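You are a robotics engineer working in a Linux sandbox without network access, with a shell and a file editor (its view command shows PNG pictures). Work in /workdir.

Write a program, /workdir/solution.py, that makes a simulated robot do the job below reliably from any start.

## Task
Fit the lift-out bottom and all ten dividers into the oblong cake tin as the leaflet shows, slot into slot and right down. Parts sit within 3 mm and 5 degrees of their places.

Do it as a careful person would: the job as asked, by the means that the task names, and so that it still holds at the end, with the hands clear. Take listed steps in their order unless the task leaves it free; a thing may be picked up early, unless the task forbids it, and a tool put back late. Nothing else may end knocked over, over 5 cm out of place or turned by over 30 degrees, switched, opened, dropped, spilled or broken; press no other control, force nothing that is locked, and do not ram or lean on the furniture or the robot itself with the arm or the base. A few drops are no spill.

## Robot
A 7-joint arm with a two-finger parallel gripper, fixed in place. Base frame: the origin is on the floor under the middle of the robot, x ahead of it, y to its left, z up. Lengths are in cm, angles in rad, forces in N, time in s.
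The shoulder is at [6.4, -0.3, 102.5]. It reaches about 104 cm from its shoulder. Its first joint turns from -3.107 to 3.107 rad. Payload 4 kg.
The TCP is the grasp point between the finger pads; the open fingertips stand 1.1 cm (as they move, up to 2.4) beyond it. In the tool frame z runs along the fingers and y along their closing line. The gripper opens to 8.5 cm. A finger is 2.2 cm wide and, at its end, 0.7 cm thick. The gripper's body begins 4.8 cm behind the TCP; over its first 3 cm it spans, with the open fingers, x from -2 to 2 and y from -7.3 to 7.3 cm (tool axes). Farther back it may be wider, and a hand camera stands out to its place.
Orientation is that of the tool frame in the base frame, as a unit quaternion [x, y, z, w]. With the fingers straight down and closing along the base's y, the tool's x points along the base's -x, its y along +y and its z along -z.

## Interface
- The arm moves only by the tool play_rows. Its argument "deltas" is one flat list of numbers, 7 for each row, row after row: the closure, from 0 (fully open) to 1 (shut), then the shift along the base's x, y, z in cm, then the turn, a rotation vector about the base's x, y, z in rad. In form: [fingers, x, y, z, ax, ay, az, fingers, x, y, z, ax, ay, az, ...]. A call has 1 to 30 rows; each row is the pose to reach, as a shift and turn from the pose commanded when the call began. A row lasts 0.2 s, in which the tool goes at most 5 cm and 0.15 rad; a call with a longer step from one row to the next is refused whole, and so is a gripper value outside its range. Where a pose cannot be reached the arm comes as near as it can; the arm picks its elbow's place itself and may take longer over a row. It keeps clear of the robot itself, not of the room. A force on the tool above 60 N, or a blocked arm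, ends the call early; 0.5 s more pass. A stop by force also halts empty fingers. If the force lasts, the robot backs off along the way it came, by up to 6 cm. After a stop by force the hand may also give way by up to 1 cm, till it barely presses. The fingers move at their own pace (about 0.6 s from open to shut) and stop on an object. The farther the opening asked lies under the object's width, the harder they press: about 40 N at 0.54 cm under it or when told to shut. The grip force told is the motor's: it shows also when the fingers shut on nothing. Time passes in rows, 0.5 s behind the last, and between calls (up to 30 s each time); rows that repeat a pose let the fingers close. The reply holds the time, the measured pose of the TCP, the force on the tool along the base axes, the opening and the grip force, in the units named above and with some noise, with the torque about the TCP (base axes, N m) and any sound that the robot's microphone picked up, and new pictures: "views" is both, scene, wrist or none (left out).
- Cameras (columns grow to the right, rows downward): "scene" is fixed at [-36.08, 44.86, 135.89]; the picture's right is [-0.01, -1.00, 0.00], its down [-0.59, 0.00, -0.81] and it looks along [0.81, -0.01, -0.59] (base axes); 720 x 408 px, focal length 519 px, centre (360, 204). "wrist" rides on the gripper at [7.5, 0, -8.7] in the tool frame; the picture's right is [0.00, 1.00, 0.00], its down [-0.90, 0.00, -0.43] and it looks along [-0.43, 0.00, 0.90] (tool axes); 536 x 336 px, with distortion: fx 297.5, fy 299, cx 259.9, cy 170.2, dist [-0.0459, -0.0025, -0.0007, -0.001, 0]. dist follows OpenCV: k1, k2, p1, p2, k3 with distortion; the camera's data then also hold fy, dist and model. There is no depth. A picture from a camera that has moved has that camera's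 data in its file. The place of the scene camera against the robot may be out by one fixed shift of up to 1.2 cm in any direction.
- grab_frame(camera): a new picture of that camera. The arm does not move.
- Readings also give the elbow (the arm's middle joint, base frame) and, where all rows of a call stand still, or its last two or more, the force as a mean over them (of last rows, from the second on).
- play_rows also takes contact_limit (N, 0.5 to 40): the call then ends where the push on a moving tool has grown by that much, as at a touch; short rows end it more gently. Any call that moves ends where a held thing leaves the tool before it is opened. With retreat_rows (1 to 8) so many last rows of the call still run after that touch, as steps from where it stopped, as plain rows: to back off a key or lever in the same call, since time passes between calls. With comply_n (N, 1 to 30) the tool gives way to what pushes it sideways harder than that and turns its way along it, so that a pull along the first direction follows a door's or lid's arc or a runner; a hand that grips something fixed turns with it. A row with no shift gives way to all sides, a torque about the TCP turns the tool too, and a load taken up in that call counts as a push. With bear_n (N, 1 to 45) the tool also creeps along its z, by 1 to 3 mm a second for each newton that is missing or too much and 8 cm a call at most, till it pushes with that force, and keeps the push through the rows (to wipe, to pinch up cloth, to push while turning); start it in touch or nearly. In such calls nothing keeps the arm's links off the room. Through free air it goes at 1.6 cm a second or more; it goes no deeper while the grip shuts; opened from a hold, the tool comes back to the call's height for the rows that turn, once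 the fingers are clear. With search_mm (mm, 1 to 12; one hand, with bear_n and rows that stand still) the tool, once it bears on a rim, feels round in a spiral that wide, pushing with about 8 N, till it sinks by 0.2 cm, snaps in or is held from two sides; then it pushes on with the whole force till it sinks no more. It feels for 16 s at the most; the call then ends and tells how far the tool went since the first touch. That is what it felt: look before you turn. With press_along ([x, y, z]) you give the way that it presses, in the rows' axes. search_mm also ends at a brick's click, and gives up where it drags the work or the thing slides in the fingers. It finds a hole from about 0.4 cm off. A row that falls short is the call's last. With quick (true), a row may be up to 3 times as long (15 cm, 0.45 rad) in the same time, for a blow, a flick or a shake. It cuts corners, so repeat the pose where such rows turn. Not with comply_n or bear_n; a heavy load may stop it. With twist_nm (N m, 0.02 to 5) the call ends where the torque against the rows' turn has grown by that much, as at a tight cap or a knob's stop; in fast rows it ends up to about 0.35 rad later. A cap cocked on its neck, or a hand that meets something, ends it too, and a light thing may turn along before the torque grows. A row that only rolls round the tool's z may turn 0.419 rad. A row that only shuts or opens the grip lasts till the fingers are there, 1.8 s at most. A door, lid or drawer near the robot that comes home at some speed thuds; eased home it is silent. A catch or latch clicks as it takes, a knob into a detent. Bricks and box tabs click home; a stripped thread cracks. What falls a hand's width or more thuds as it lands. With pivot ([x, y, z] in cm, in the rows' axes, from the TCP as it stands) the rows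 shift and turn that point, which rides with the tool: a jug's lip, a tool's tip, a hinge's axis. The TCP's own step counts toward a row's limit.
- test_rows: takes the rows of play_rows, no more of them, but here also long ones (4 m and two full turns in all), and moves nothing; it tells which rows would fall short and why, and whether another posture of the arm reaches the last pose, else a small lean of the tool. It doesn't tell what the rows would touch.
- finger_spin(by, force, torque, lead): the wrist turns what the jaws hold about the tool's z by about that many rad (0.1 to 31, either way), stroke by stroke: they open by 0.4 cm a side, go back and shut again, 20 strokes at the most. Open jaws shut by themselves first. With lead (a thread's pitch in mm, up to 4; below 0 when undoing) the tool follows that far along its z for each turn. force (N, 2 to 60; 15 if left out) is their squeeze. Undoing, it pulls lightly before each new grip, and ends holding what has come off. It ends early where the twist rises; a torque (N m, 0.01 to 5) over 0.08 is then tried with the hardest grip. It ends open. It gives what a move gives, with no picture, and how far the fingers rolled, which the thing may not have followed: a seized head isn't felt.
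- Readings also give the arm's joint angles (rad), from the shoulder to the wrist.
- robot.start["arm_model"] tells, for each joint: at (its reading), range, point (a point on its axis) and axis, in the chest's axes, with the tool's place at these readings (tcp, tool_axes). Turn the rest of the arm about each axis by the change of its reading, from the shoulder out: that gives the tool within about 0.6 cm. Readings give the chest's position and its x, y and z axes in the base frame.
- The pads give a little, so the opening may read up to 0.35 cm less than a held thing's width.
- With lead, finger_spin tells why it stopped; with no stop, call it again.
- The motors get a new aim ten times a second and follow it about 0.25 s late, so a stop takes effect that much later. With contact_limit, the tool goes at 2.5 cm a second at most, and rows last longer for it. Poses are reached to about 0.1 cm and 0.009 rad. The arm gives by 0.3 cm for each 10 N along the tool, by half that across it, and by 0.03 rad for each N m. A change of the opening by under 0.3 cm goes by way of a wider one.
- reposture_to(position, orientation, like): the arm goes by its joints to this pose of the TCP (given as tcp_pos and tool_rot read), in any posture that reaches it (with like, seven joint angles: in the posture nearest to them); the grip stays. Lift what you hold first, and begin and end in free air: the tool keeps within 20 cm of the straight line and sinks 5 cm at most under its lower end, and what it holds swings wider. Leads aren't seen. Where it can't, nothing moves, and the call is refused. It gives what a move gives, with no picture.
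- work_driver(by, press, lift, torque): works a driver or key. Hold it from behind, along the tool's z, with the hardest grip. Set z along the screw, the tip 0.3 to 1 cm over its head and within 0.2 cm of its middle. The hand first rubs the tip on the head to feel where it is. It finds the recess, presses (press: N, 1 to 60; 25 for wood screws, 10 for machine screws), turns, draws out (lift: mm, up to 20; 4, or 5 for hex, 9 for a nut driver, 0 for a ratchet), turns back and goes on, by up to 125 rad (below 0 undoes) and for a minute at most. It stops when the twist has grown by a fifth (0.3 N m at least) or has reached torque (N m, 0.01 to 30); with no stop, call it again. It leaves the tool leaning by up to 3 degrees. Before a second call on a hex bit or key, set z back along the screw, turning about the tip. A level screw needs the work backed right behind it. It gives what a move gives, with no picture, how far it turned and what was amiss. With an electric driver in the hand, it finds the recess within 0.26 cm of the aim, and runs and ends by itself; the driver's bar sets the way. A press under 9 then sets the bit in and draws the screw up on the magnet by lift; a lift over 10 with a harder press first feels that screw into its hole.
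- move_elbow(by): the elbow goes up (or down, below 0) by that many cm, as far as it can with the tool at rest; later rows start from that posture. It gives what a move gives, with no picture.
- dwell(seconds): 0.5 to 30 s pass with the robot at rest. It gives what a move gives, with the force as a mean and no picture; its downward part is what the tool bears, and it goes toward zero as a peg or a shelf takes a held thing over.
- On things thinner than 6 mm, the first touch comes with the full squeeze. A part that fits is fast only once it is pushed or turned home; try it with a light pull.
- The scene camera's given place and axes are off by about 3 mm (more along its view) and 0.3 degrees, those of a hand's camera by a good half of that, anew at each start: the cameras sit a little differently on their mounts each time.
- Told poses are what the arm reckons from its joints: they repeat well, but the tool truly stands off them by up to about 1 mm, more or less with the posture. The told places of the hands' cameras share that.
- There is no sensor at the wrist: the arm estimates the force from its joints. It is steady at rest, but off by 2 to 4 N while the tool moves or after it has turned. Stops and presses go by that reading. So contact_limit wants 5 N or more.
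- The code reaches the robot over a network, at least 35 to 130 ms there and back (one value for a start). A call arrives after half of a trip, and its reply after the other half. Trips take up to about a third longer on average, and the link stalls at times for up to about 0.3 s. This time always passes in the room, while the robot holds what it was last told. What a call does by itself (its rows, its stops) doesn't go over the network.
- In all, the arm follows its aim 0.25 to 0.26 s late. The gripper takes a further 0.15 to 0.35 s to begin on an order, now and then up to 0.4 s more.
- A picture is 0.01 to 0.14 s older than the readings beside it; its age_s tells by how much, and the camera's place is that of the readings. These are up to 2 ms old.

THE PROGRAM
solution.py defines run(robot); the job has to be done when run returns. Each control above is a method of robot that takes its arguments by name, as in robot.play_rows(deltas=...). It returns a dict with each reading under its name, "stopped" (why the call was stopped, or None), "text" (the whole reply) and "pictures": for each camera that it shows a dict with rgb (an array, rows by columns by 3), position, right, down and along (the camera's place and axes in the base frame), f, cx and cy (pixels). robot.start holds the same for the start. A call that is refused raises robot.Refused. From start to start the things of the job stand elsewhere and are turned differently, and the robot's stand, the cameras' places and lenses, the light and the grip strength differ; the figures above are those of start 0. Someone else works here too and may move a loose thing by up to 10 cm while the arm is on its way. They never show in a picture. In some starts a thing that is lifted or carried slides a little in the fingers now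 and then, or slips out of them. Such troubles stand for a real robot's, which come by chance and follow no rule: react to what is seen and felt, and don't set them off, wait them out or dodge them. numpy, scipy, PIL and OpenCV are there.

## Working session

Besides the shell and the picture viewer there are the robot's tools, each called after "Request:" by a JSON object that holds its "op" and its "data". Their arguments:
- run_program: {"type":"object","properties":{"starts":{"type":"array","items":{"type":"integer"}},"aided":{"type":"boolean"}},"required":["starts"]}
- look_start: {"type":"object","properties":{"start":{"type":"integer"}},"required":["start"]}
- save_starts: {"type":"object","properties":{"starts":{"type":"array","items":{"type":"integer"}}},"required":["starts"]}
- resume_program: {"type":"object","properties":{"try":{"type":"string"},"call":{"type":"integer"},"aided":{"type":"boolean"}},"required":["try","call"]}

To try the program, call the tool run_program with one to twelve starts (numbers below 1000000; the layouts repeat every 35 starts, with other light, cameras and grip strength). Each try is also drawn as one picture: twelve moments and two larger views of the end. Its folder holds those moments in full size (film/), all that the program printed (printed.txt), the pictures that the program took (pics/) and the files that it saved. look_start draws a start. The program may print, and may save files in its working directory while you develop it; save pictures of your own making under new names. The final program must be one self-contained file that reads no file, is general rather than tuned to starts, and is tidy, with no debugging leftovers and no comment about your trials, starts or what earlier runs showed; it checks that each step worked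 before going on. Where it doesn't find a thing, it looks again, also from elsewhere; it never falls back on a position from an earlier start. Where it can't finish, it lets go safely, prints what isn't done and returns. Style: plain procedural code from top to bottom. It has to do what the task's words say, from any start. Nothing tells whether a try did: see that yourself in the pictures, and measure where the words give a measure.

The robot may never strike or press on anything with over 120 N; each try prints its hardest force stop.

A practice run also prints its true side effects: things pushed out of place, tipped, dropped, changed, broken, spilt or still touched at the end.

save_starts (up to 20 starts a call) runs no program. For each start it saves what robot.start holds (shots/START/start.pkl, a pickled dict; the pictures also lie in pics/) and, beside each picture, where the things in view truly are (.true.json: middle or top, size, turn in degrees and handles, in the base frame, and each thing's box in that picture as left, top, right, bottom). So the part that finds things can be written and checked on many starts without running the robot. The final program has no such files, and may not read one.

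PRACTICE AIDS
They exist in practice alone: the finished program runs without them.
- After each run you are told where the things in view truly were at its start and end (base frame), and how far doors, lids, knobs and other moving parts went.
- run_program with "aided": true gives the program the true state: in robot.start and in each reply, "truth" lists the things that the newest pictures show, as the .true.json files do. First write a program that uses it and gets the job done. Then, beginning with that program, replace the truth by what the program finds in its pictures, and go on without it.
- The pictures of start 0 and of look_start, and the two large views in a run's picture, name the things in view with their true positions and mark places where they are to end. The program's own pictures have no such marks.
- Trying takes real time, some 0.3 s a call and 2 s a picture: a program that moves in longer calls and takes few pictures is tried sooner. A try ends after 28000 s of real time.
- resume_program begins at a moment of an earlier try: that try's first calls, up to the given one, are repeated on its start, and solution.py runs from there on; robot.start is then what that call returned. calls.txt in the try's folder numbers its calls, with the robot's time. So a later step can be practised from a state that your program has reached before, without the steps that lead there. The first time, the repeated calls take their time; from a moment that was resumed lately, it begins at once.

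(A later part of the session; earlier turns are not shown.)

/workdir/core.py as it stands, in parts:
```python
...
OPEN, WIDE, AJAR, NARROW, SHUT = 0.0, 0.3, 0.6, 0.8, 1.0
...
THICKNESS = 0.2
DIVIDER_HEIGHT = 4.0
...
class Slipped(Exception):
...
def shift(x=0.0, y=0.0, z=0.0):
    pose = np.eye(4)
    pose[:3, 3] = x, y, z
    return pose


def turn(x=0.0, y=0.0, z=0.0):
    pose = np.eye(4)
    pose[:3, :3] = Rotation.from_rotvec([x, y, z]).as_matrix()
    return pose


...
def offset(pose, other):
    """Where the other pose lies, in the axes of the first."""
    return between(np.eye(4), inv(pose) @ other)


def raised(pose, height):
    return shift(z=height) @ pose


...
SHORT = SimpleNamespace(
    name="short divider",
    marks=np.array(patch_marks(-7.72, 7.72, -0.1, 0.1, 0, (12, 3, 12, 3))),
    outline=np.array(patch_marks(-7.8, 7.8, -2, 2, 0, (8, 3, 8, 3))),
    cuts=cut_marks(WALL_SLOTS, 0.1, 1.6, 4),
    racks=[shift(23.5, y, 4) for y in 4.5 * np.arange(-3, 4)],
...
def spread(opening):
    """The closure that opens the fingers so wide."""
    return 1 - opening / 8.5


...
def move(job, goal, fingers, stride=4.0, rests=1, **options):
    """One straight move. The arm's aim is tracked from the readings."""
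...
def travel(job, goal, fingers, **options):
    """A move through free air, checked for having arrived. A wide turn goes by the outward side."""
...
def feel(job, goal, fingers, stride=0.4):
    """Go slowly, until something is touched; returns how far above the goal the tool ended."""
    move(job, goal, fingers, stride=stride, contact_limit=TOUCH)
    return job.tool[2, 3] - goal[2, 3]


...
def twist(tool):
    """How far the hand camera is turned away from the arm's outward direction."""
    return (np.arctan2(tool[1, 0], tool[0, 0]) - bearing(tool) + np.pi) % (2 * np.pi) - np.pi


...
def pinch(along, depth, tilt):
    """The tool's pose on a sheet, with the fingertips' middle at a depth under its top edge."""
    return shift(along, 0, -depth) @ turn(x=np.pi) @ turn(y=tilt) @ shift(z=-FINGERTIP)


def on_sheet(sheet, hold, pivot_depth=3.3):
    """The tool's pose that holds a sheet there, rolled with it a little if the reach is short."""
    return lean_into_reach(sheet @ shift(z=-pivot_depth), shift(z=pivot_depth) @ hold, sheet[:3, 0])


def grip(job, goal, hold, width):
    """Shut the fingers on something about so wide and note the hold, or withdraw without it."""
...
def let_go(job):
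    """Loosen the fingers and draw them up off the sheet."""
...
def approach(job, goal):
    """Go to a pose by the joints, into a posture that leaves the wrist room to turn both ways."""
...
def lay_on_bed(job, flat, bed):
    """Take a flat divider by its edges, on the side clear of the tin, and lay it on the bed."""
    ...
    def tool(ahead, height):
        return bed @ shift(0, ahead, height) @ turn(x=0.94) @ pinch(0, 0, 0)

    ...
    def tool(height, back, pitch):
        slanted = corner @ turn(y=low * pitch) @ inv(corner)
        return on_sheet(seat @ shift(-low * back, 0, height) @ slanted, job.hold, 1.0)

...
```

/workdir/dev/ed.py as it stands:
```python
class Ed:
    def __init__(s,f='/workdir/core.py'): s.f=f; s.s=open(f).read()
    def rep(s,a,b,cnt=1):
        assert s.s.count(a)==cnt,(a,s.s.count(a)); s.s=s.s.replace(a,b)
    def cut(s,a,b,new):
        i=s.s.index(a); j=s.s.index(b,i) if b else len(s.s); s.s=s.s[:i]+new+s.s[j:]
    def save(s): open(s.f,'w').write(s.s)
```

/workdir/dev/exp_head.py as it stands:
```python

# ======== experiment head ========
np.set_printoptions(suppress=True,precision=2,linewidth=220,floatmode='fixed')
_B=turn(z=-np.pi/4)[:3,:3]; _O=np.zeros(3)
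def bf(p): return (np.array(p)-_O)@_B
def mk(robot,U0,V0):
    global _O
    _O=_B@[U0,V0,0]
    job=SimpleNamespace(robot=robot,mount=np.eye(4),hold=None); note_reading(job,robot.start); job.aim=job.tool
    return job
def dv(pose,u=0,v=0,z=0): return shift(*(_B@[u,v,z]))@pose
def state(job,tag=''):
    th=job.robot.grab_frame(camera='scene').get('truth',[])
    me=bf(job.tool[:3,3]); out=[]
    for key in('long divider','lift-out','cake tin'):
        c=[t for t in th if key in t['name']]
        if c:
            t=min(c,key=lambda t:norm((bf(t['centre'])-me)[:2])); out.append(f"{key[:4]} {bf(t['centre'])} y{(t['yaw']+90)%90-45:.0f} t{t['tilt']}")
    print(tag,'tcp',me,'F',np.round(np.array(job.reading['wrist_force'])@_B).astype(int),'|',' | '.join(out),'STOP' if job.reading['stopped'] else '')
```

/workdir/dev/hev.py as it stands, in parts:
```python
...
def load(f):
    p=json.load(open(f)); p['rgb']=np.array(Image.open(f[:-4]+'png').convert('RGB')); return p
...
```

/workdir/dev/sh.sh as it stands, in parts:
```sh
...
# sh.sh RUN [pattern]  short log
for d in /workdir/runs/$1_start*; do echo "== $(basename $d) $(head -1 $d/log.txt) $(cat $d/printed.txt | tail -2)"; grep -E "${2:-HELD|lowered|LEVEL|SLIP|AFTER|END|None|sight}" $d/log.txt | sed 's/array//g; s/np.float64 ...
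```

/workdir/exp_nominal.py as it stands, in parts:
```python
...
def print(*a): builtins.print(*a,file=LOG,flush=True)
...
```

Request:
{"op": "run_program", "data": {"starts": [0,13,22,6,10,19], "aided": true}}

```text
start 0: the program ran to its end; ended at 467 s after 239 calls; force stops 0; side effects: none; picture: runs/041_start0/film.png
truly, at the start (base frame, cm): lift-out bottom middle [28.6, 44.2, 77.1], turned -45.0 degrees; long divider middle [16.8, 70.2, 76.2], turned 45.0 degrees; long divider middle [19.7, 67.2, 76.2], turned 45.0 degrees; long divider middle [22.7, 64.3, 76.2], turned 45.0 degrees; short divider middle [44.9, 23.0, 76.2], turned -45.0 degrees; short divider middle [48.1, 26.2, 76.2], turned -45.0 degrees; short divider middle [51.3, 29.3, 76.2], turned -45.0 degrees; short divider middle [54.4, 32.5, 76.2], turned -45.0 degrees; short divider middle [57.6, 35.7, 76.2], turned -45.0 degrees; short divider middle [60.8, 38.9, 76.2], turned -45.0 degrees; short divider middle [64.0, 42.1, 76.2], turned -45.0 degrees; divider board middle [37.8, 49.1, 74.3], turned -45.0 degrees; oblong cake tin middle [41.6, 57.1, 76.4], turned -45.0 degrees
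truly, at the end (base frame, cm): lift-out bottom middle [41.6, 57.2, 77.4], turned -45.0 degrees; long divider middle [41.6, 57.2, 76.7], turned 135.0 degrees; long divider middle [30.7, 46.2, 74.3], turned 135.0 degrees; long divider middle [44.4, 60.0, 76.7], turned 135.0 degrees; short divider middle [44.9, 23.0, 76.2], turned -45.0 degrees; short divider middle [48.1, 26.2, 76.2], turned -45.0 degrees; short divider middle [51.3, 29.3, 76.2], turned -45.0 degrees; short divider middle [54.4, 32.5, 76.2], turned -45.0 degrees; short divider middle [57.6, 35.7, 76.2], turned -45.0 degrees; short divider middle [60.8, 38.9, 76.2], turned -45.0 degrees; short divider middle [64.0, 42.1, 76.2], turned -45.0 degrees; divider board middle [37.8, 49.1, 74.3], turned -45.0 degrees; oblong cake tin middle [41.5, 57.2, 76.4], turned -45.0 degrees; leaflet middle [54.5, 79.0, 86.3], turned -38.0 degrees; green t-shirt middle [3.3, 79.6, 76.0], its own corners (two of the hem, then the upper outer ends) [[1.6, 84.3, 73.6], [2.8, 78.2, 76.1], [3.3, 92.2, 73.6], [-4.7, 75.9, 73.5]], the middle of its top edge [15.8, 80.8, 73.7], 20% lying open
No long divider stands in the rack; a fallen one is sought.
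No long divider stands in the rack; a fallen one is sought.
Not finished: a fallen long divider could not be picked up. Still to be fitted: 1 x long divider, 7 x short divider.

start 13: the program ran to its end; ended at 1205 s after 596 calls; force stops 0; side effects: none; picture: runs/041_start13/film.png
truly, at the start (base frame, cm): lift-out bottom middle [42.8, 37.1, 77.1], turned -45.0 degrees; long divider middle [30.9, 63.1, 76.2], turned 45.0 degrees; long divider middle [33.9, 60.2, 76.2], turned 45.0 degrees; long divider middle [36.8, 57.2, 76.2], turned 45.0 degrees; short divider middle [59.0, 15.9, 76.2], turned -45.0 degrees; short divider middle [62.2, 19.1, 76.2], turned -45.0 degrees; short divider middle [65.4, 22.3, 76.2], turned -45.0 degrees; short divider middle [68.6, 25.5, 76.2], turned -45.0 degrees; short divider middle [71.8, 28.6, 76.2], turned -45.0 degrees; short divider middle [75.0, 31.8, 76.2], turned -45.0 degrees; short divider middle [78.1, 35.0, 76.2], turned -45.0 degrees
truly, at the end (base frame, cm): lift-out bottom middle [55.8, 50.1, 77.4], turned -45.0 degrees; long divider middle [55.8, 50.1, 76.7], turned 135.0 degrees; long divider middle [53.0, 47.3, 76.7], turned 135.0 degrees; long divider middle [58.5, 52.8, 76.7], turned 135.0 degrees; short divider middle [48.3, 57.5, 76.7], turned 45.0 degrees; short divider middle [50.9, 55.0, 76.7], turned 45.0 degrees; short divider middle [63.2, 42.6, 76.7], turned -135.0 degrees; short divider middle [53.3, 52.6, 76.7], turned 45.0 degrees; short divider middle [55.8, 50.1, 76.7], turned 45.0 degrees; short divider middle [58.3, 47.7, 76.7], turned 45.0 degrees; short divider middle [60.8, 45.1, 76.7], turned 45.0 degrees; oblong cake tin middle [55.7, 50.1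, 76.4], turned -45.0 degrees; divider board middle [52.0, 42.1, 74.3], turned -45.0 degrees; leaflet middle [70.5, 69.5, 86.3], turned -42.0 degrees
No long divider stands in the rack; a fallen one is sought.
No long divider stands in the rack; a fallen one is sought.
No long divider stands in the rack; a fallen one is sought.
No short divider stands in the rack; a fallen one is sought.
No short divider stands in the rack; a fallen one is sought.
No short divider stands in the rack; a fallen one is sought.
The bottom and all ten dividers are in the tin.

start 22: the program ran to its end; ended at 917 s after 457 calls; force stops 0; side effects: none; picture: runs/041_start22/film.png
truly, at the start (base frame, cm): lift-out bottom middle [28.6, 37.1, 77.1], turned -45.0 degrees; long divider middle [16.8, 63.1, 76.2], turned 45.0 degrees; long divider middle [19.7, 60.2, 76.2], turned 45.0 degrees; long divider middle [22.7, 57.2, 76.2], turned 45.0 degrees; short divider middle [44.9, 15.9, 76.2], turned -45.0 degrees; short divider middle [48.1, 19.1, 76.2], turned -45.0 degrees; short divider middle [51.3, 22.3, 76.2], turned -45.0 degrees; short divider middle [54.4, 25.5, 76.2], turned -45.0 degrees; short divider middle [57.6, 28.6, 76.2], turned -45.0 degrees; short divider middle [60.8, 31.8, 76.2], turned -45.0 degrees; short divider middle [64.0, 35.0, 76.2], turned -45.0 degrees; folded maroon t-shirt middle [71.2, 11.4, 76.1], turned -44.0 degrees; folded grey t-shirt middle [71.5, 12.4, 74.0], turned -46.0 degrees
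truly, at the end (base frame, cm): lift-out bottom middle [41.8, 50.0, 77.4], turned -45.0 degrees; long divider middle [39.0, 47.2, 76.7], turned 135.0 degrees; long divider middle [41.8, 50.0, 76.7], turned 135.0 degrees; long divider middle [44.5, 52.7, 76.7], turned 135.0 degrees; short divider middle [34.4, 57.4, 76.7], turned 45.0 degrees; short divider middle [52.9, 23.4, 75.7], turned 135.0 degrees; short divider middle [36.9, 54.9, 76.7], turned 45.0 degrees; short divider middle [39.3, 52.4, 76.7], turned 45.0 degrees; short divider middle [41.8, 49.9, 76.7], turned 45.0 degrees; short divider middle [44.3, 47.5, 76.7], turned 45.0 degrees; short divider middle [46.8, 45.1, 76.7], turned 45.0 degrees; folded maroon t-shirt middle [71.2, 11.4, 76.1], turned -44.0 degrees; folded grey t-shirt middle [71.5, 12.4, 74.0], turned -46.0 degrees; divider board middle [37.8, 42.1, 74.3], turned -45.0 degrees; oblong cake tin middle [41.6, 50.0, 76.4], turned -45.0 degrees
A part has slipped out of the fingers.
No short divider stands in the rack; a fallen one is sought.
No short divider stands in the rack; a fallen one is sought.
No short divider stands in the rack; a fallen one is sought.
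Not finished: the arm did not get where it should (stopped in row 2: the arm was blocked (upper arm on something outside); the commanded pose is now the measured one). Still to be fitted: 1 x short divider.

start 6: the program ran to its end; ended at 602 s after 295 calls; force stops 0; side effects: none; picture: runs/041_start6/film.png
truly, at the start (base frame, cm): lift-out bottom middle [39.2, 26.5, 77.1], turned -45.0 degrees; long divider middle [27.4, 52.5, 76.2], turned 45.0 degrees; long divider middle [30.3, 49.6, 76.2], turned 45.0 degrees; long divider middle [33.3, 46.6, 76.2], turned 45.0 degrees; short divider middle [55.5, 5.3, 76.2], turned -45.0 degrees; short divider middle [58.7, 8.5, 76.2], turned -45.0 degrees; short divider middle [61.9, 11.7, 76.2], turned -45.0 degrees; short divider middle [65.1, 14.8, 76.2], turned -45.0 degrees; short divider middle [68.2, 18.0, 76.2], turned -45.0 degrees; short divider middle [71.4, 21.2, 76.2], turned -45.0 degrees; short divider middle [74.6, 24.4, 76.2], turned -45.0 degrees; divider board middle [48.4, 31.5, 74.3], turned -45.0 degrees; oblong cake tin middle [52.2, 39.5, 76.4], turned -45.0 degrees
truly, at the end (base frame, cm): lift-out bottom middle [52.3, 39.4, 77.4], turned -45.0 degrees; long divider middle [52.3, 39.5, 76.7], turned 135.0 degrees; long divider middle [42.5, 30.2, 74.3], turned -42.0 degrees; long divider middle [55.1, 42.2, 76.7], turned 135.0 degrees; short divider middle [55.5, 5.3, 76.2], turned -45.0 degrees; short divider middle [58.7, 8.5, 76.2], turned -45.0 degrees; short divider middle [61.9, 11.7, 76.2], turned -45.0 degrees; short divider middle [65.1, 14.9, 76.2], turned -45.0 degrees; short divider middle [68.2, 18.0, 76.2], turned -45.0 degrees; short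 divider middle [71.4, 21.2, 76.2], turned -45.0 degrees; short divider middle [74.6, 24.4, 76.2], turned -45.0 degrees; divider board middle [48.4, 31.5, 74.3], turned -45.0 degrees; oblong cake tin middle [52.2, 39.4, 76.4], turned -45.0 degrees; leaflet middle [66.5, 56.4, 86.3], turned -47.0 degrees; green t-shirt middle [13.9, 61.9, 76.0], its own corners (two of the hem, then the upper outer ends) [[12.2, 66.6, 73.6], [13.4, 60.5, 76.1], [13.9, 74.5, 73.6], [5.9, 58.2, 73.5]], the middle of its top edge [26.4, 63.2, 73.7], 20% lying open
No long divider stands in the rack; a fallen one is sought.
A part has slipped out of the fingers.
No long divider stands in the rack; a fallen one is sought.
No long divider stands in the rack; a fallen one is sought.
No long divider stands in the rack; a fallen one is sought.
Not finished: a fallen long divider could not be picked up. Still to be fitted: 1 x long divider, 7 x short divider.

start 10: the program ran to its end; ended at 698 s after 338 calls; force stops 0; side effects: pressed on rack with the arm or base; picture: runs/041_start10/film.png
truly, at the start (base frame, cm): lift-out bottom middle [32.2, 33.6, 77.1], turned -45.0 degrees; long divider middle [20.3, 59.6, 76.2], turned 45.0 degrees; long divider middle [23.3, 56.6, 76.2], turned 45.0 degrees; long divider middle [26.2, 53.7, 76.2], turned 45.0 degrees; short divider middle [48.4, 12.4, 76.2], turned -45.0 degrees; short divider middle [51.6, 15.6, 76.2], turned -45.0 degrees; short divider middle [54.8, 18.7, 76.2], turned -45.0 degrees; short divider middle [58.0, 21.9, 76.2], turned -45.0 degrees; short divider middle [61.2, 25.1, 76.2], turned -45.0 degrees; short divider middle [64.3, 28.3, 76.2], turned -45.0 degrees; short divider middle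 [67.5, 31.5, 76.2], turned -45.0 degrees; divider board middle [41.4, 38.5, 74.3], turned -45.0 degrees
truly, at the end (base frame, cm): lift-out bottom middle [45.1, 46.3, 77.4], turned -45.0 degrees; long divider middle [42.3, 43.5, 76.7], turned 135.0 degrees; long divider middle [45.1, 46.2, 76.7], turned 135.0 degrees; long divider middle [47.9, 49.0, 76.7], turned 135.0 degrees; short divider middle [37.7, 53.7, 76.7], turned 44.0 degrees; short divider middle [40.2, 51.2, 76.7], turned 45.0 degrees; short divider middle [56.0, 19.7, 75.7], turned -45.0 degrees; short divider middle [42.6, 48.7, 76.7], turned 45.0 degrees; short divider middle [45.1, 46.2, 76.7], turned 45.0 degrees; short divider middle [47.5, 43.8, 76.7], turned 45.0 degrees; short divider middle [50.1, 41.3, 76.7], turned 44.0 degrees; folded maroon t-shirt middle [74.8, 7.9, 76.1], turned -44.0 degrees; folded grey t-shirt middle [75.1, 8.8, 74.0], turned -46.0 degrees; divider board middle [41.4, 38.5, 74.3], turned -45.0 degrees; oblong cake tin middle [45.1, 46.4, 76.4], turned -45.0 degrees
A part has slipped out of the fingers.
No long divider stands in the rack; a fallen one is sought.
A short divider stopped 1.2 cm over its seat and is lifted out again.
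A short divider stopped 1.3 cm over its seat and is lifted out again.
No short divider stands in the rack; a fallen one is sought.
Not finished: the arm did not get where it should (stopped in row 2: the arm was blocked; the commanded pose is now the measured one). Still to be fitted: 1 x short divider.

start 19: the program ran to its end; ended at 543 s after 277 calls; force stops 0; side effects: none; picture: runs/041_start19/film.png
truly, at the start (base frame, cm): lift-out bottom middle [42.8, 37.1, 77.1], turned -45.0 degrees; long divider middle [30.9, 63.1, 76.2], turned 45.0 degrees; long divider middle [33.9, 60.2, 76.2], turned 45.0 degrees; long divider middle [36.8, 57.2, 76.2], turned 45.0 degrees; short divider middle [59.0, 15.9, 76.2], turned -45.0 degrees; short divider middle [62.2, 19.1, 76.2], turned -45.0 degrees; short divider middle [65.4, 22.3, 76.2], turned -45.0 degrees; short divider middle [68.6, 25.5, 76.2], turned -45.0 degrees; short divider middle [71.8, 28.6, 76.2], turned -45.0 degrees; short divider middle [75.0, 31.8, 76.2], turned -45.0 degrees; short divider middle [78.1, 35.0, 76.2], turned -45.0 degrees; green t-shirt middle [17.4, 72.5, 76.0], its own corners (two of the hem, then the upper outer ends) [[15.7, 77.2, 73.6], [16.9, 71.1, 76.1], [17.5, 85.1, 73.6], [9.4, 68.8, 73.5]], the middle of its top edge [30.0, 73.8, 73.7], 20% lying open
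truly, at the end (base frame, cm): lift-out bottom middle [55.9, 50.2, 77.4], turned -45.0 degrees; long divider middle [55.9, 50.2, 76.7], turned 135.0 degrees; long divider middle [46.8, 41.1, 74.3], turned -45.0 degrees; long divider middle [58.6, 53.1, 76.7], turned 135.0 degrees; short divider middle [59.0, 15.9, 76.2], turned -45.0 degrees; short divider middle [62.2, 19.1, 76.2], turned -45.0 degrees; short divider middle [65.4, 22.3, 76.2], turned -45.0 degrees; short divider middle [68.6, 25.5, 76.2], turned -45.0 degrees; short divider middle [71.8, 28.6, 76.2], turned -45.0 degrees; short divider middle [74.9, 31.8, 76.2], turned -45.0 degrees; short divider middle [78.1, 35.0, 76.2], turned -45.0 degrees; divider board middle [52.0, 42.1, 74.3], turned -45.0 degrees; oblong cake tin middle [55.7, 50.2, 76.4], turned -45.0 degrees; leaflet middle [69.3, 73.3, 86.3], turned -46.0 degrees; green t-shirt middle [17.4, 72.5, 76.0], its own corners (two of the hem, then the upper outer ends) [[15.7, 77.2, 73.6], [16.9, 71.1, 76.1], [17.5, 85.1, 73.6], [9.4, 68.8, 73.5]], the middle of its top edge [30.0, 73.8, 73.7], 20% lying open
No long divider stands in the rack; a fallen one is sought.
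No long divider stands in the rack; a fallen one is sought.
No long divider stands in the rack; a fallen one is sought.
Not finished: a fallen long divider could not be picked up. Still to be fitted: 1 x long divider, 7 x short divider.
```

```bash
cd /workdir; for s in 0 6 19 22 10; do echo == $s; grep -E "DROP|FALLEN|GRIP|SCOOP|GIVEUP|SLIP|AFTER|HIGH" runs/041_start$s/log.txt | sed 's/array//g; s/  */ /g' | cut -c1-130 | tail -9; done; for s in 22 10; do tail -9 runs/041_start$s/log.txt | cut -c1-170; done
```

```text
== 0
 FALLEN [-3.12 -8.41] 90 [0.4, 0.6, 0.21, 0.23, 1.0, 0.93, 0.39] true [(([-3.17, -8.33, 74.30]), 0, 90)] call 196
 GRIP 4.0 False op 5.97 z 2.03
 FALLEN [-3.11 -7.33] 90 [0.38, 0.61, 0.22, 0.24, 1.0, 0.96, 0.4] true [(([-3.03, -7.34, 74.30]), 0, 90)] call 208
 GRIP 4.0 False op 5.97 z 2.01
 FALLEN [-3.11 -6.29] 89 [0.38, 0.61, 0.21, 0.22, 1.0, 0.94, 0.39] true [(([-3.03, -6.20, 74.30]), -1, 90)] call 220
 GRIP 4.0 False op 5.93 z 2.03
 FALLEN [-2.99 -5.21] 89 [0.33, 0.61, 0.2, 0.22, 0.97, 0.95, 0.39] true [(([-2.96, -5.14, 74.30]), -1, 90)] call 232
 GRIP 4.0 False op 5.93 z 2.11
 GIVEUP None call 237
== 6
 FALLEN [ -2.92 -10.13] -90 [0.42, 0.63, 0.23, 0.26, 1.0, 0.39, 0.95] true [(([ -2.95, -10.11, 74.30]), 0, 90)] call 248
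 GRIP 4.0 False op 6.01 z 1.99
 FALLEN [-3.05 -8.29] -90 [0.39, 0.65, 0.23, 0.26, 1.0, 0.39, 0.94] true [(([-3.02, -8.35, 74.30]), 0, 90)] call 261
 GRIP 4.0 False op 5.88 z 2.01
 FALLEN [-3.18 -7.10] -88 [0.4, 0.65, 0.23, 0.26, 0.98, 0.39, 0.96] true [(([-3.16, -7.07, 74.30]), 2, 90)] call 274
 GRIP 4.0 False op 6.03 z 1.97
 FALLEN [-3.33 -5.06] -87 [0.46, 0.66, 0.23, 0.26, 1.0, 0.4, 0.95] true [(([-3.37, -5.02, 74.30]), 3, 90)] call 287
 GRIP 4.0 False op 5.93 z 2.52
 GIVEUP None call 293
== 19
 FALLEN [-3.01 -4.26] 90 [0.34, 0.62, 0.22, 0.22, 1.0, 0.93, 0.4] true [(([-2.97, -4.35, 74.30]), 0, 90)] call 234
 GRIP 4.0 False op 5.91 z 3.20
 FALLEN [-3.01 -4.26] 90 [0.36, 0.63, 0.22, 0.22, 1.0, 0.93, 0.4] true [(([-2.97, -4.35, 74.30]), 0, 90)] call 246
 GRIP 4.0 False op 5.96 z 3.17
 FALLEN [-3.01 -4.26] 90 [0.35, 0.63, 0.22, 0.25, 1.0, 0.92, 0.4] true [(([-2.97, -4.35, 74.30]), 0, 90)] call 258
 GRIP 4.0 False op 5.96 z 3.23
 FALLEN [-3.01 -4.26] 90 [0.34, 0.61, 0.22, 0.25, 1.0, 0.93, 0.4] true [(([-2.97, -4.35, 74.30]), 0, 90)] call 270
 GRIP 4.0 False op 5.96 z 3.19
 GIVEUP None call 275
== 22
 FALLEN [23.64 -2.56] -0 [0.41, 1.0, 1.0, 0.48] true [(([23.65, -2.62, 75.70]), 0, 90)] call 375
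 SCOOP False
 FALLEN [23.64 -2.56] -0 [0.43, 1.0, 1.0, 0.48] true [(([23.65, -2.62, 75.70]), 0, 90)] call 384
 SCOOP True
DROP sh [23.50 4.70] side 1 h 4.6 -> [(([23.44, 7.07, 75.70]), 0, 90)] call 414
 FALLEN [23.60 7.24] 180 [0.42, 0.57, 1.0, 0.48, 1.0] true [(([23.44, 7.07, 75.70]), 0, 90)] call 438
 GRIP 4.0 True op 3.96 z 2.07
 FALLEN [23.76 -2.44] -0 [0.39, 1.0, 1.0, 0.48] true [(([23.86, -2.55, 75.70]), 0, 90)] call 453
 GIVEUP None call 455
== 10
DROP lo [-25.50 -0.20] side -1 h 5.2 -> [(([-25.05, -0.07, 77.60]), 0, 0)] call 144
 found lo [-24.95 -0.27 79.67 0.15] HIGH agree 1.00
DROP sh [23.60 -4.70] side -1 h 5.6 -> [(([23.31, -6.86, 75.70]), 0, 90)] call 208
 FALLEN [23.20 -6.97] -1 [1.0, 1.0, 0.48] true [(([23.31, -6.86, 75.70]), 0, 90)] call 310
 GRIP 4.0 True op 3.96 z 2.06
 FALLEN [23.59 -3.17] -0 [0.41, 1.0, 1.0, 0.48] true [(([23.67, -2.97, 75.70]), 0, 90)] call 323
 SCOOP False
 FALLEN [23.59 -3.17] -0 [0.41, 1.0, 1.0, 0.48] true [(([23.67, -2.97, 75.70]), 0, 90)] call 332
 GIVEUP None call 336
    . 448 904.3 [26.22 -2.59 79.78] e [ 0.00 -0.05  0.02] [1 1 0] F [ 0 -1  0] op 4.92 
    . 449 906.7 [ 28.60 -13.25  97.14] e [ 0.03  0.01 -0.02] [ 1 -2 -8] F [-1  0  0] op 8.52 
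    . 450 908.7 [28.51 -4.27 97.08] e [-0.02 -0.02 -0.08] [ 1 -2  1] F [ 1 -2  0] op 8.52 
    . 451 910.4 [28.48 -2.64 93.19] e [-0.04  0.01  0.03] [ 1 -2  1] F [ 1 -1  1] op 8.52 
   FALLEN [23.76 -2.44] -0 [0.39, 1.0, 1.0, 0.48] true [(array([23.86, -2.55, 75.70]), 0, 90)] call 453
    . 454 914.5 [24.26 -5.65 85.40] e [0.73 0.11 1.12] [-117  -12    3] F [ 0 -2 -1] op 3.4 stopped in row 8: the arm was blocked (upper arm o
    . 455 916.9 [23.92 -5.55 85.64] e [0.39 0.21 1.36] [-63 -47  18] F [-1 -1  1] op 3.4 stopped in row 2: the arm was blocked (upper arm o
   GIVEUP None call 455
END cpu 12 [('li', 77.4, 0), ('lo', 76.7, 0), ('sh', 75.7, 90), ('sh', 76.7, 0)]
    . 329 685.4 [28.66 -4.61 97.10] e [ 0.02  0.04 -0.07] [ 3 -1  2] F [0 0 1] op 8.52 
    . 330 687.1 [28.21 -3.08 93.25] e [-0.02 -0.03  0.08] [ 0  0 -4] F [ 0 -1  1] op 8.52 
   FALLEN [23.59 -3.17] -0 [0.41, 1.0, 1.0, 0.48] true [(array([23.67, -2.97, 75.70]), 0, 90)] call 332
    . 333 690.2 [23.63 -6.13 84.25] e [-0.00  0.01 -0.04] [-3  2  4] F [ 1 -2 -2] op 3.44 
    . 334 696.0 [23.78 -6.37 80.91] e [ 0.14 -0.23  2.93] [ -6 -10  -4] F [-2  1  2] op 3.44 stopped in row 15: the arm was blocked (upper arm 
    . 335 697.0 [23.48 -6.41 81.30] e [-0.15 -0.27 -2.99] [-8  1 -3] F [-1  0  0] op 3.44 stopped in row 3: the arm was blocked; the command
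    . 336 698.0 [23.43 -6.30 81.58] e [-0.21 -0.15 -2.71] [-8 10 -1] F [0 1 0] op 3.44 stopped in row 2: the arm was blocked; the command
   GIVEUP None call 336
END cpu 9 [('li', 77.4, 0), ('lo', 76.7, 0), ('sh', 75.7, 90), ('sh', 76.7, 0), ('sh', 76.7, 1), ('sh', 76.7, 2)]
```

View /workdir/runs/041_start10/film.png

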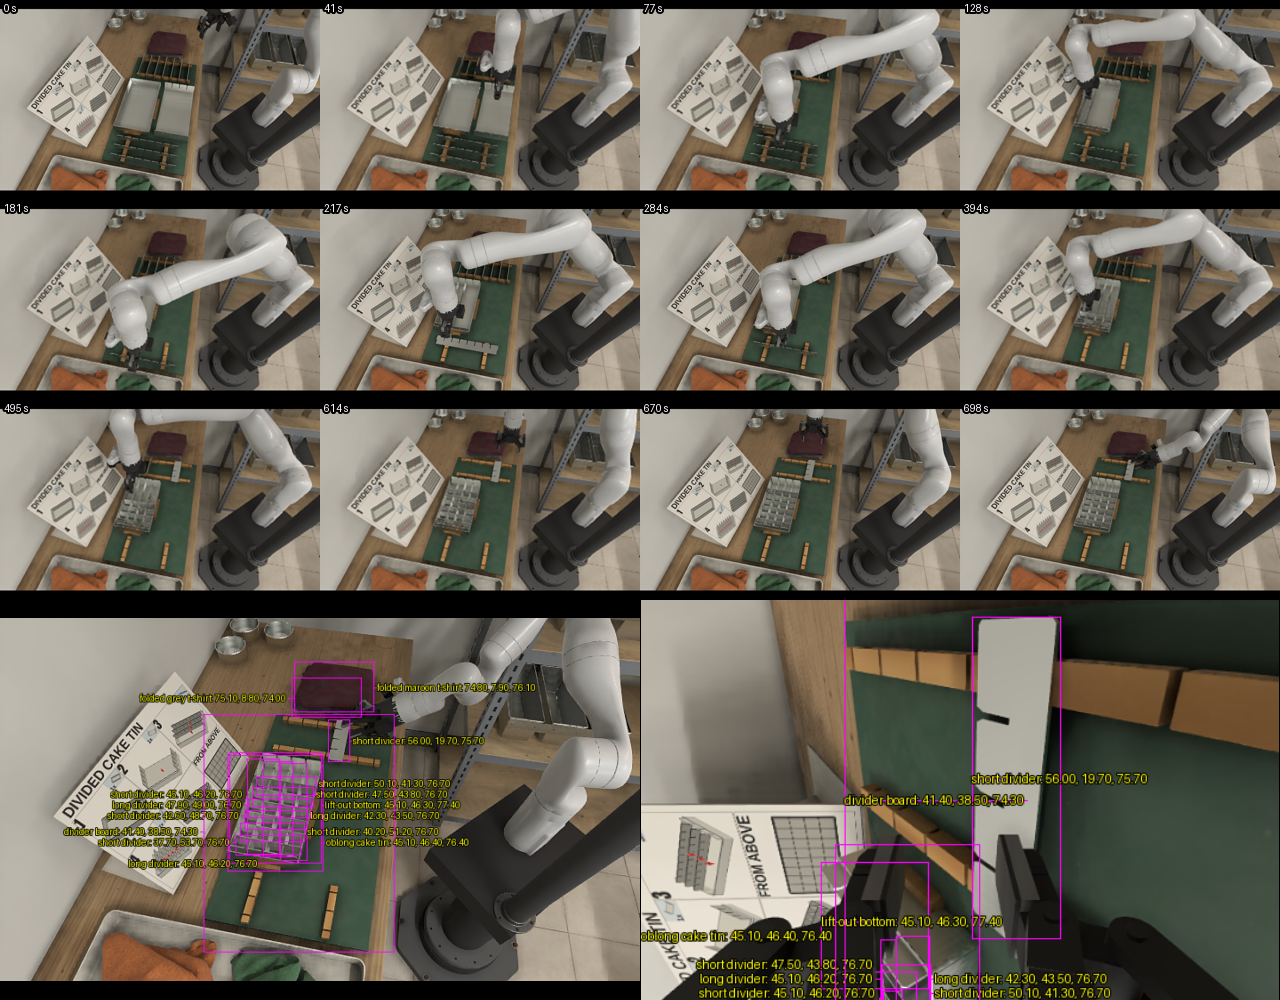

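```bash
cd /workdir; grep -n -A9 "call 196" runs/041_start0/log.txt | cut -c1-200 | tail -9; grep -B6 -A2 "GRIP 4.0 False" runs/037_start*/log.txt | cut -c20-200 | head -12;  grep -B4 -A1 "GRIP 4.0 True" runs/041_start22/log.txt | cut -c1-200 | head -6; grep -n "SCOOP False" -B5 runs/041_start22/log.txt | cut -c1-170 | head
```

```text
228-    . 197 382.3 [-3.12 -8.41 82.53] e [ 0.00  0.00 -0.06] [-2 -1  5] F [0 1 1] op 5.93 
229-    . 198 386.8 [-3.08 -8.36 76.13] e [0.04 0.05 2.54] [-2 -1  5] F [ 0 -1  1] op 5.93 stopped in row 20: the force on the tool changed b
230-    . 199 388.6 [-3.24 -8.33 76.78] e [-0.16  0.03  0.55] [7 3 0] F [ 0 -2  9] op 0.0 
231-    . 200 390.1 [-3.12 -8.37 76.14] e [-0.04 -0.01 -0.09] [ 4  2 -4] F [0 0 4] op 6.04 
232-    . 201 392.3 [-3.02 -8.34 81.94] e [ 0.06  0.02 -0.29] [-3  1 -7] F [ 0  0 -1] op 5.97 
233-   GRIP 4.0 False op 5.97 z 2.03
234-    . 202 395.9 [-20.74   3.55  96.88] e [ 0.01 -0.07 -0.15] [1 0 3] F [ 2 -2 -1] op 8.5 
235-    . 203 397.8 [-28.03   2.21  96.79] e [-0.00 -0.06 -0.05] [-5 -3  2] F [ 2 -2  0] op 8.5 
236-    . 204 399.6 [-34.26   1.73  92.66] e [-0.01  0.01 -0.04] [ 2  5 -1] F [ 2 -1  0] op 8.5 
.txt-    . 250 486.6 [ -3.31 -12.71  85.53] e [-0.05 -0.02 -0.08] [-2 -1  0] F [2 1 0] op 5.93 
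.txt-    . 251 488.4 [ -3.21 -12.61  81.65] e [0.05 0.08 0.04] [1 3 1] F [2 1 0] op 5.93 
.txt-    . 252 492.4 [ -3.21 -12.64  76.11] e [0.05 0.05 2.50] [0 0 3] F [-1 -1  1] op 5.97 stopped in row 17: the force on the tool changed b
.txt-    . 253 494.1 [ -3.26 -12.60  76.78] e [-0.05  0.04  0.37] [-1  2 -2] F [-2 -1  8] op 0.0 
.txt-    . 254 495.7 [ -3.26 -12.64  76.27] e [-0.04 -0.00 -0.14] [ 1 -2  0] F [-2  1  3] op 6.04 
.txt-    . 255 497.9 [ -3.19 -12.73  82.25] e [ 0.02 -0.09 -0.16] [ 3 -1  0] F [-1  2  0] op 6.01 
.txt:   GRIP 4.0 False op 6.01 z 2.21
.txt-    . 256 499.3 [ -3.22 -12.66  84.58] e [ 0.04  0.03 -0.03] [ 3 -1  3] F [-1  1 -1] op 0.0 
.txt-    . 257 501.1 [ -3.31 -12.67  85.57] e [-0.04  0.02 -0.04] [-3  3 -4] F [-1  0 -1] op 0.0 

.txt-    . 266 518.4 [ -3.17 -14.85  85.57] e [-0.04 -0.01 -0.04] [-1  4  0] F [-1  0  0] op 5.93 
.txt-    . 267 520.2 [ -3.12 -14.86  81.66] e [ 0.01 -0.01  0.05] [0 0 0] F [-1  1  0] op 5.93 
   FALLEN [23.50 -6.52] 180 [1.0, 0.48, 1.0] true [(array([23.29, -6.65, 75.70]), 0, 90)] call 271
    . 272 563.1 [20.76 -6.54 82.64] e [-0.04 -0.01 -0.02] [ 0  0 -1] F [ 1 -1  0] op 5.92 
    . 273 567.5 [20.84 -6.50 76.16] e [0.04 0.03 2.50] [-1  2 -1] F [0 0 1] op 5.92 stopped in row 19: the force on the tool changed b
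    . 274 569.8 [20.89 -6.44 76.52] e [0.05 0.06 0.26] [ 4 -5  0] F [1 0 6] op 3.96 
   GRIP 4.0 True op 3.96 z 2.06
    . 275 572.6 [20.78 -6.55 85.48] e [-0.02 -0.02 -0.18] [ 0  0 -1] F [ 0  0 -1] op 3.96 
354-    . 284 597.1 [28.56 -2.64 93.12] e [ 0.04  0.01 -0.04] [4 2 1] F [2 1 1] op 8.52 
355-   FALLEN [23.76 -2.56] -0 [0.42, 1.0, 1.0, 0.48] true [(array([23.79, -2.62, 75.70]), 0, 90)] call 286
356-    . 287 600.4 [23.82 -5.69 84.75] e [0.28 0.08 0.47] [-62  -6   6] F [1 1 0] op 3.36 stopped in row 8: the arm was blocked (upper arm o
357-    . 288 602.8 [24.06 -5.52 84.39] e [0.53 0.24 6.42] [-43 -31   8] F [ 0  0 -1] op 3.36 stopped in row 5: the arm was blocked (upper arm o
358-    . 289 604.9 [23.36 -5.35 85.01] e [-0.17  0.42  0.73] [  3 -32  10] F [ 1 -1  0] op 3.36 stopped in row 2: the arm was blocked (upper arm o
359:   SCOOP False
--
449-   FALLEN [23.64 -2.56] -0 [0.41, 1.0, 1.0, 0.48] true [(array([23.65, -2.62, 75.70]), 0, 90)] call 375
450-    . 376 768.0 [24.09 -5.58 85.02] e [0.56 0.18 0.74] [-95  -8   2] F [-1  1  0] op 3.36 stopped in row 8: the arm was blocked (upper arm o
451-    . 377 771.4 [23.68 -5.36 83.02] e [0.14 0.40 5.05] [-62 -24  13] F [ 0 -1 -2] op 3.36 stopped in row 10: the arm was blocked (upper arm 
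```

```bash
cd /workdir; cat > dev/e9.py <<'E'

def run(robot):
    job=mk(robot,-8,61.5)
    def tr():
        for cam in ('scene','wrist'):
            th=[t for t in robot.grab_frame(camera=cam).get('truth',[]) if 'long divider' in t['name'] and bf(t['centre'])[1]<-1]
            if th: return th[0]
    def flat_true():
        t=tr(); c=np.array(t['centre']); return shift(c[0],c[1],74.4)@turn(z=np.radians((t['yaw']+135)%180+45))
    def s():
        t=tr(); return '(%.2f %.2f t%d y%d op %.2f z %.2f F%.0f)'%(bf(t['centre'])[1],t['centre'][2]-74.2,90-t['tilt'],(t['yaw']+90)%90-45,job.reading['opening'],job.tool[2,3]-74.2,job.reading['wrist_force'][2])
    for w,dz,mid,tilt in [(4.9,0,3.7,0),(4.9,-.15,3.7,0),(4.9,.1,3.7,0),(4.9,0,0,0),(4.9,-.3,3.7,0),(4.9,0,3.7,0.3),(4.9,-.15,0,0.3)]:
        flat=flat_true(); hold=pinch(0,0,tilt)
        travel(job,raised(flat,3)@hold,spread(w),rests=3)
        feel(job,raised(flat,-1.5)@hold,spread(w),stride=.3); out=[s()]
        g=raised(job.aim,dz)
        if mid: move(job,g,spread(mid),rests=4); out.append(s())
        move(job,g,SHUT,rests=5); out.append(s())
        if job.reading['opening']>3:
            move(job,raised(g,4),SHUT,stride=1); out.append(s()); move(job,raised(flat,.3)@shift(0,(bf(flat[:3,3])[1]+10))@hold,SHUT,stride=1)
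        move(job,raised(job.aim,.3),spread(5),rests=4); move(job,raised(job.aim,4),spread(5))
        print(w,dz,mid,tilt,*out)
        if bf(tr()['centre'])[1]>-5.5: break
E
cat core.py dev/exp_head.py dev/e9.py > solution.py; grep -nE "DROP.*-10|LIES|FALLEN" runs/041_start0/log.txt | cut -c1-140 | tail -8
```

```text
187:DROP lo [ -3.10 -10.00] side -1 h 3.2 -> [(array([-3.31, -7.34, 74.30]), 0, 90)] call 155
197: LIES [(array([-3.31, -7.34, 74.30]), 0, 90)] call 165
203:   FALLEN [-3.35 -7.33] 90 [0.38, 0.61, 0.22, 0.24, 0.99, 0.94, 0.39] true [(array([-3.31, -7.34, 74.30]), 0, 90)] call 172
215:   FALLEN [-3.24 -9.49] 90 [0.39, 0.6, 0.21, 0.22, 1.0, 0.94, 0.4] true [(array([-3.24, -9.53, 74.30]), 0, 90)] call 184
227:   FALLEN [-3.12 -8.41] 90 [0.4, 0.6, 0.21, 0.23, 1.0, 0.93, 0.39] true [(array([-3.17, -8.33, 74.30]), 0, 90)] call 196
239:   FALLEN [-3.11 -7.33] 90 [0.38, 0.61, 0.22, 0.24, 1.0, 0.96, 0.4] true [(array([-3.03, -7.34, 74.30]), 0, 90)] call 208
251:   FALLEN [-3.11 -6.29] 89 [0.38, 0.61, 0.21, 0.22, 1.0, 0.94, 0.39] true [(array([-3.03, -6.20, 74.30]), -1, 90)] call 220
263:   FALLEN [-2.99 -5.21] 89 [0.33, 0.61, 0.2, 0.22, 0.97, 0.95, 0.39] true [(array([-2.96, -5.14, 74.30]), -1, 90)] call 232
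```

Request:
{"op": "resume_program", "data": {"try": "041_start0", "call": 184, "aided": true}}

```text
start 0: the program ran to its end; ended at 443 s after 79 calls; force stops 0; side effects: none; picture: runs/042_start0/film.png
truly, at the start (base frame, cm): lift-out bottom middle [28.6, 44.2, 77.1], turned -45.0 degrees; long divider middle [16.8, 70.2, 76.2], turned 45.0 degrees; long divider middle [19.7, 67.2, 76.2], turned 45.0 degrees; long divider middle [22.7, 64.3, 76.2], turned 45.0 degrees; short divider middle [44.9, 23.0, 76.2], turned -45.0 degrees; short divider middle [48.1, 26.2, 76.2], turned -45.0 degrees; short divider middle [51.3, 29.3, 76.2], turned -45.0 degrees; short divider middle [54.4, 32.5, 76.2], turned -45.0 degrees; short divider middle [57.6, 35.7, 76.2], turned -45.0 degrees; short divider middle [60.8, 38.9, 76.2], turned -45.0 degrees; short divider middle [64.0, 42.1, 76.2], turned -45.0 degrees; divider board middle [37.8, 49.1, 74.3], turned -45.0 degrees; oblong cake tin middle [41.6, 57.1, 76.4], turned -45.0 degrees
truly, at the end (base frame, cm): lift-out bottom middle [41.6, 57.2, 77.4], turned -45.0 degrees; long divider middle [41.6, 57.2, 76.7], turned 135.0 degrees; long divider middle [28.5, 44.3, 74.3], turned 137.0 degrees; long divider middle [44.4, 60.0, 76.7], turned 135.0 degrees; short divider middle [44.9, 23.0, 76.2], turned -45.0 degrees; short divider middle [48.1, 26.2, 76.2], turned -45.0 degrees; short divider middle [51.3, 29.3, 76.2], turned -45.0 degrees; short divider middle [54.4, 32.5, 76.2], turned -45.0 degrees; short divider middle [57.6, 35.7, 76.2], turned -45.0 degrees; short divider middle [64.0, 42.1, 76.2], turned -45.0 degrees; divider board middle [37.8, 49.1, 74.3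], turned -45.0 degrees; oblong cake tin middle [41.5, 57.1, 76.4], turned -45.0 degrees; leaflet middle [54.5, 79.0, 86.3], turned -38.0 degrees; green t-shirt middle [3.3, 79.6, 76.0], its own corners (two of the hem, then the upper outer ends) [[1.6, 84.3, 73.6], [2.8, 78.2, 76.1], [3.3, 92.2, 73.6], [-4.7, 75.9, 73.5]], the middle of its top edge [15.8, 80.8, 73.7], 20% lying open
4.9 0 3.7 0 (-9.53 0.10 t0 y0 op 4.91 z 2.13 F1) (-9.46 0.10 t0 y0 op 3.71 z 2.45 F5) (-9.24 0.10 t0 y0 op 0.00 z 2.59 F11)
4.9 -0.15 3.7 0 (-11.65 0.10 t0 y0 op 4.91 z 2.13 F2) (-11.65 0.10 t0 y0 op 3.74 z 2.44 F9) (-11.22 0.10 t0 y0 op 0.00 z 2.58 F17)
4.9 0.1 3.7 0 (-11.58 0.10 t0 y0 op 3.98 z 2.28 F6) (-11.58 0.10 t0 y0 op 3.67 z 2.47 F6) (-11.15 0.10 t0 y1 op 0.00 z 2.57 F8)
4.9 0 0 0 (-11.15 0.10 t0 y1 op 4.60 z 2.16 F1) (-10.87 0.10 t0 y1 op 0.00 z 2.58 F9)
4.9 -0.3 3.7 0 (-12.64 0.10 t0 y1 op 4.99 z 2.10 F1) (-12.64 0.10 t0 y1 op 3.74 z 2.43 F12) (-12.07 0.10 t0 y1 op 0.00 z 2.57 F21)
4.9 0 3.7 0.3 (-12.21 0.10 t0 y1 op 4.91 z 2.34 F2) (-12.21 0.10 t0 y1 op 4.02 z 2.51 F5) (-12.21 0.10 t0 y1 op 4.02 z 2.52 F7) (-12.29 3.70 t0 y1 op 4.02 z 6.11 F0)
4.9 -0.15 0 0.3 (-10.02 0.10 t0 y2 op 4.91 z 2.35 F2) (-10.02 0.10 t0 y2 op 4.02 z 2.49 F7) (-10.02 3.70 t0 y2 op 4.02 z 6.06 F-0)
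```

```bash
cd /workdir; cat > dev/edit15.py <<'E'
from ed import Ed
e=Ed()
e.cut('def lay_on_bed','def scoop','''def lay_on_bed(job, flat, bed):
    """Take a flat divider by its edges and lay it on the bed.

    One that lies along the bed is taken on the side clear of the tin. One that lies
    across it, on the bare board, is taken with the corners of slanted fingers.
    """
    yaw = offset(bed, flat)[5]
    slant = 0.3 * abs(np.sin(yaw))
    hold = min((turn(z=side) @ pinch(0, 1.6 - 1.1 * slant, slant) for side in (0, np.pi)),
               key=lambda hold: max(abs(twist(flat @ hold)), abs(twist(bed @ hold))))
    hold = shift(-2.7 * np.cos(yaw)) @ hold
    travel(job, on_sheet(raised(flat, 6), hold), WIDE)
    feel(job, on_sheet(raised(flat, -3), hold), WIDE)
    if grip(job, job.aim, hold, DIVIDER_HEIGHT):
        travel(job, on_sheet(raised(flat, 9), hold), SHUT, stride=1.0)
        travel(job, on_sheet(raised(bed, 7), hold), SHUT, stride=1.5)
        feel(job, on_sheet(bed, hold), SHUT)
        let_go(job)


''')
e.rep('SHUT = 0.0, 0.3, 0.6, 0.8, 1.0','SHUT = 0.0, 0.4, 0.6, 0.8, 1.0')
e.save()
E
(cd dev; python3 edit15.py); head -1 runs/041_start22/log.txt runs/041_start10/log.txt; python3 - <<'E'
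import pickle,glob
s=pickle.load(open(sorted(glob.glob('/workdir/shots/*/start.pkl'))[0],'rb'))
print([k for k in s]); 
import numpy as np; np.set_printoptions(precision=2,suppress=True)
m=s['arm_model']; print(m if not isinstance(m,dict) else {k:(v if k!='joints' else [(j['at'],j['range']) for j in v]) for k,v in m.items()})
E
cat dev/stands.py | head -c 900
```

```text
==> runs/041_start22/log.txt <==
STAND -3 56.5

==> runs/041_start10/log.txt <==
STAND 2 56.5
['stopped', 'text', 't', 'tcp_pos', 'tool_rot', 'wrist_force', 'wrist_torque', 'opening', 'finger_force', 'joint angles', 'elbow', 'chest position', 'chest axes', 'pictures', 'arm_model']
{'at': [0.98157, 0.24487, -0.02391, 1.66243, 0.00593, 1.23395, 2.13454], 'range': [[-3.05433, 3.05433], [-2.19911, 2.19911], [-3.05433, 3.05433], [0.03491, 2.53073], [-3.05433, 3.05433], [-2.04204, 2.04204], [-3.05433, 3.05433]], 'point': [[6.0, 0.0, -12.84], [6.45, -0.3, 0.0], [9.81, 3.59, 20.41], [12.11, 8.17, 40.82], [22.09, 25.14, 33.95], [27.42, 33.6, 30.45], [27.4, 33.62, 13.7]], 'axis': [[0.0, 0.0, 1.0], [-0.8314, 0.5557, 0.0], [-0.1348, -0.2016, -0.9702], [-0.8441, 0.5362, 0.0058], [-0.5046, -0.7978, 0.3302], [-0.8451, 0.5346, 0.0002], [0.0, -0.0004, 1.0]], 'slides': [False, False, False, False, False, False, False], 'tcp': [27.4, 33.62, -0.5], 'tool_axes': [[-1.0, 0.0003, 0.0], [0.0003, 1.0, 0.0004], [0.0, 0.0004, -1.0]]}
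import json,numpy as np,sys
sys.path.insert(0,'/workdir')
from cam import *
B=np.c_[U,V,Z]
ST={}
for S in range(35):
    th=json.load(open(f'/workdir/shots/{S}/pics/000_scene.true.json'))['things']
    s=[t for t in th if t['name']=='short divider'][0]
    c=np.array(s['centre'])@B
    U0=round((c[0]-23.5-2)/5)*5+2
    l=[t for t in th if t['name']=='long divider'] or [t for t in th if 'board' in t['name']]
    V0=round(((np.array(l[0]['centre'])@B)[1]-61.5)/5)*5+61.5
    ST[S]=(U0,V0)
if __name__=='__main__': print(ST)
```

```bash
cd /workdir; python3 dev/stands.py; cat > dev/e10.py <<'E'

def run(robot):
    job=mk(robot,-3,56.5)
    job.board=shift(*_O)@shift(z=74.2)@turn(z=-np.pi/4)
    def s(tag): print(tag,'elbow',bf(job.reading['elbow']),'q',np.array(job.reading['joint angles']),(job.reading['stopped'] or '')[:60])
    bed=job.board@SHORT.bed
    tool=lambda ahead,height: bed@shift(0,ahead,height)@turn(x=0.94)@pinch(0,0,0)
    s('now'); here=job.aim
    move(job,tool(-1.25,7),AJAR); s('straight')
    move(job,here,AJAR); s('back')
    approach(job,tool(-1.25,9)); s('approach')
    travel(job,tool(-1.25,7),AJAR)
    for st in ((-1.25,.69),(.2,.69),(1.05,1.65)):
        feel(job,tool(*st),AJAR,stride=.3); s('stage')
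    print(grip(job,job.aim,pinch(0,1.3,0),THICKNESS))
    travel(job,raised(job.aim,5),SHUT,stride=1.0); s('up')
    move(job,on_sheet(raised(job.board@SHORT.racks[1],9),job.hold),SHUT,stride=1.2); s('upright')
E
cat core.py dev/exp_head.py dev/e10.py > solution.py
```

```text
{0: (-8, 61.5), 1: (7, 61.5), 2: (-8, 56.5), 3: (2, 61.5), 4: (7, 61.5), 5: (2, 66.5), 6: (12, 56.5), 7: (2, 51.5), 8: (7, 61.5), 9: (-3, 61.5), 10: (2, 56.5), 11: (-8, 56.5), 12: (2, 66.5), 13: (7, 66.5), 14: (2, 66.5), 15: (7, 56.5), 16: (2, 66.5), 17: (12, 61.5), 18: (2, 56.5), 19: (7, 66.5), 20: (2, 61.5), 21: (2, 51.5), 22: (-3, 56.5), 23: (-3, 66.5), 24: (7, 51.5), 25: (12, 56.5), 26: (-3, 61.5), 27: (7, 66.5), 28: (-3, 56.5), 29: (2, 56.5), 30: (7, 66.5), 31: (2, 61.5), 32: (2, 61.5), 33: (-3, 56.5), 34: (2, 61.5)}
```

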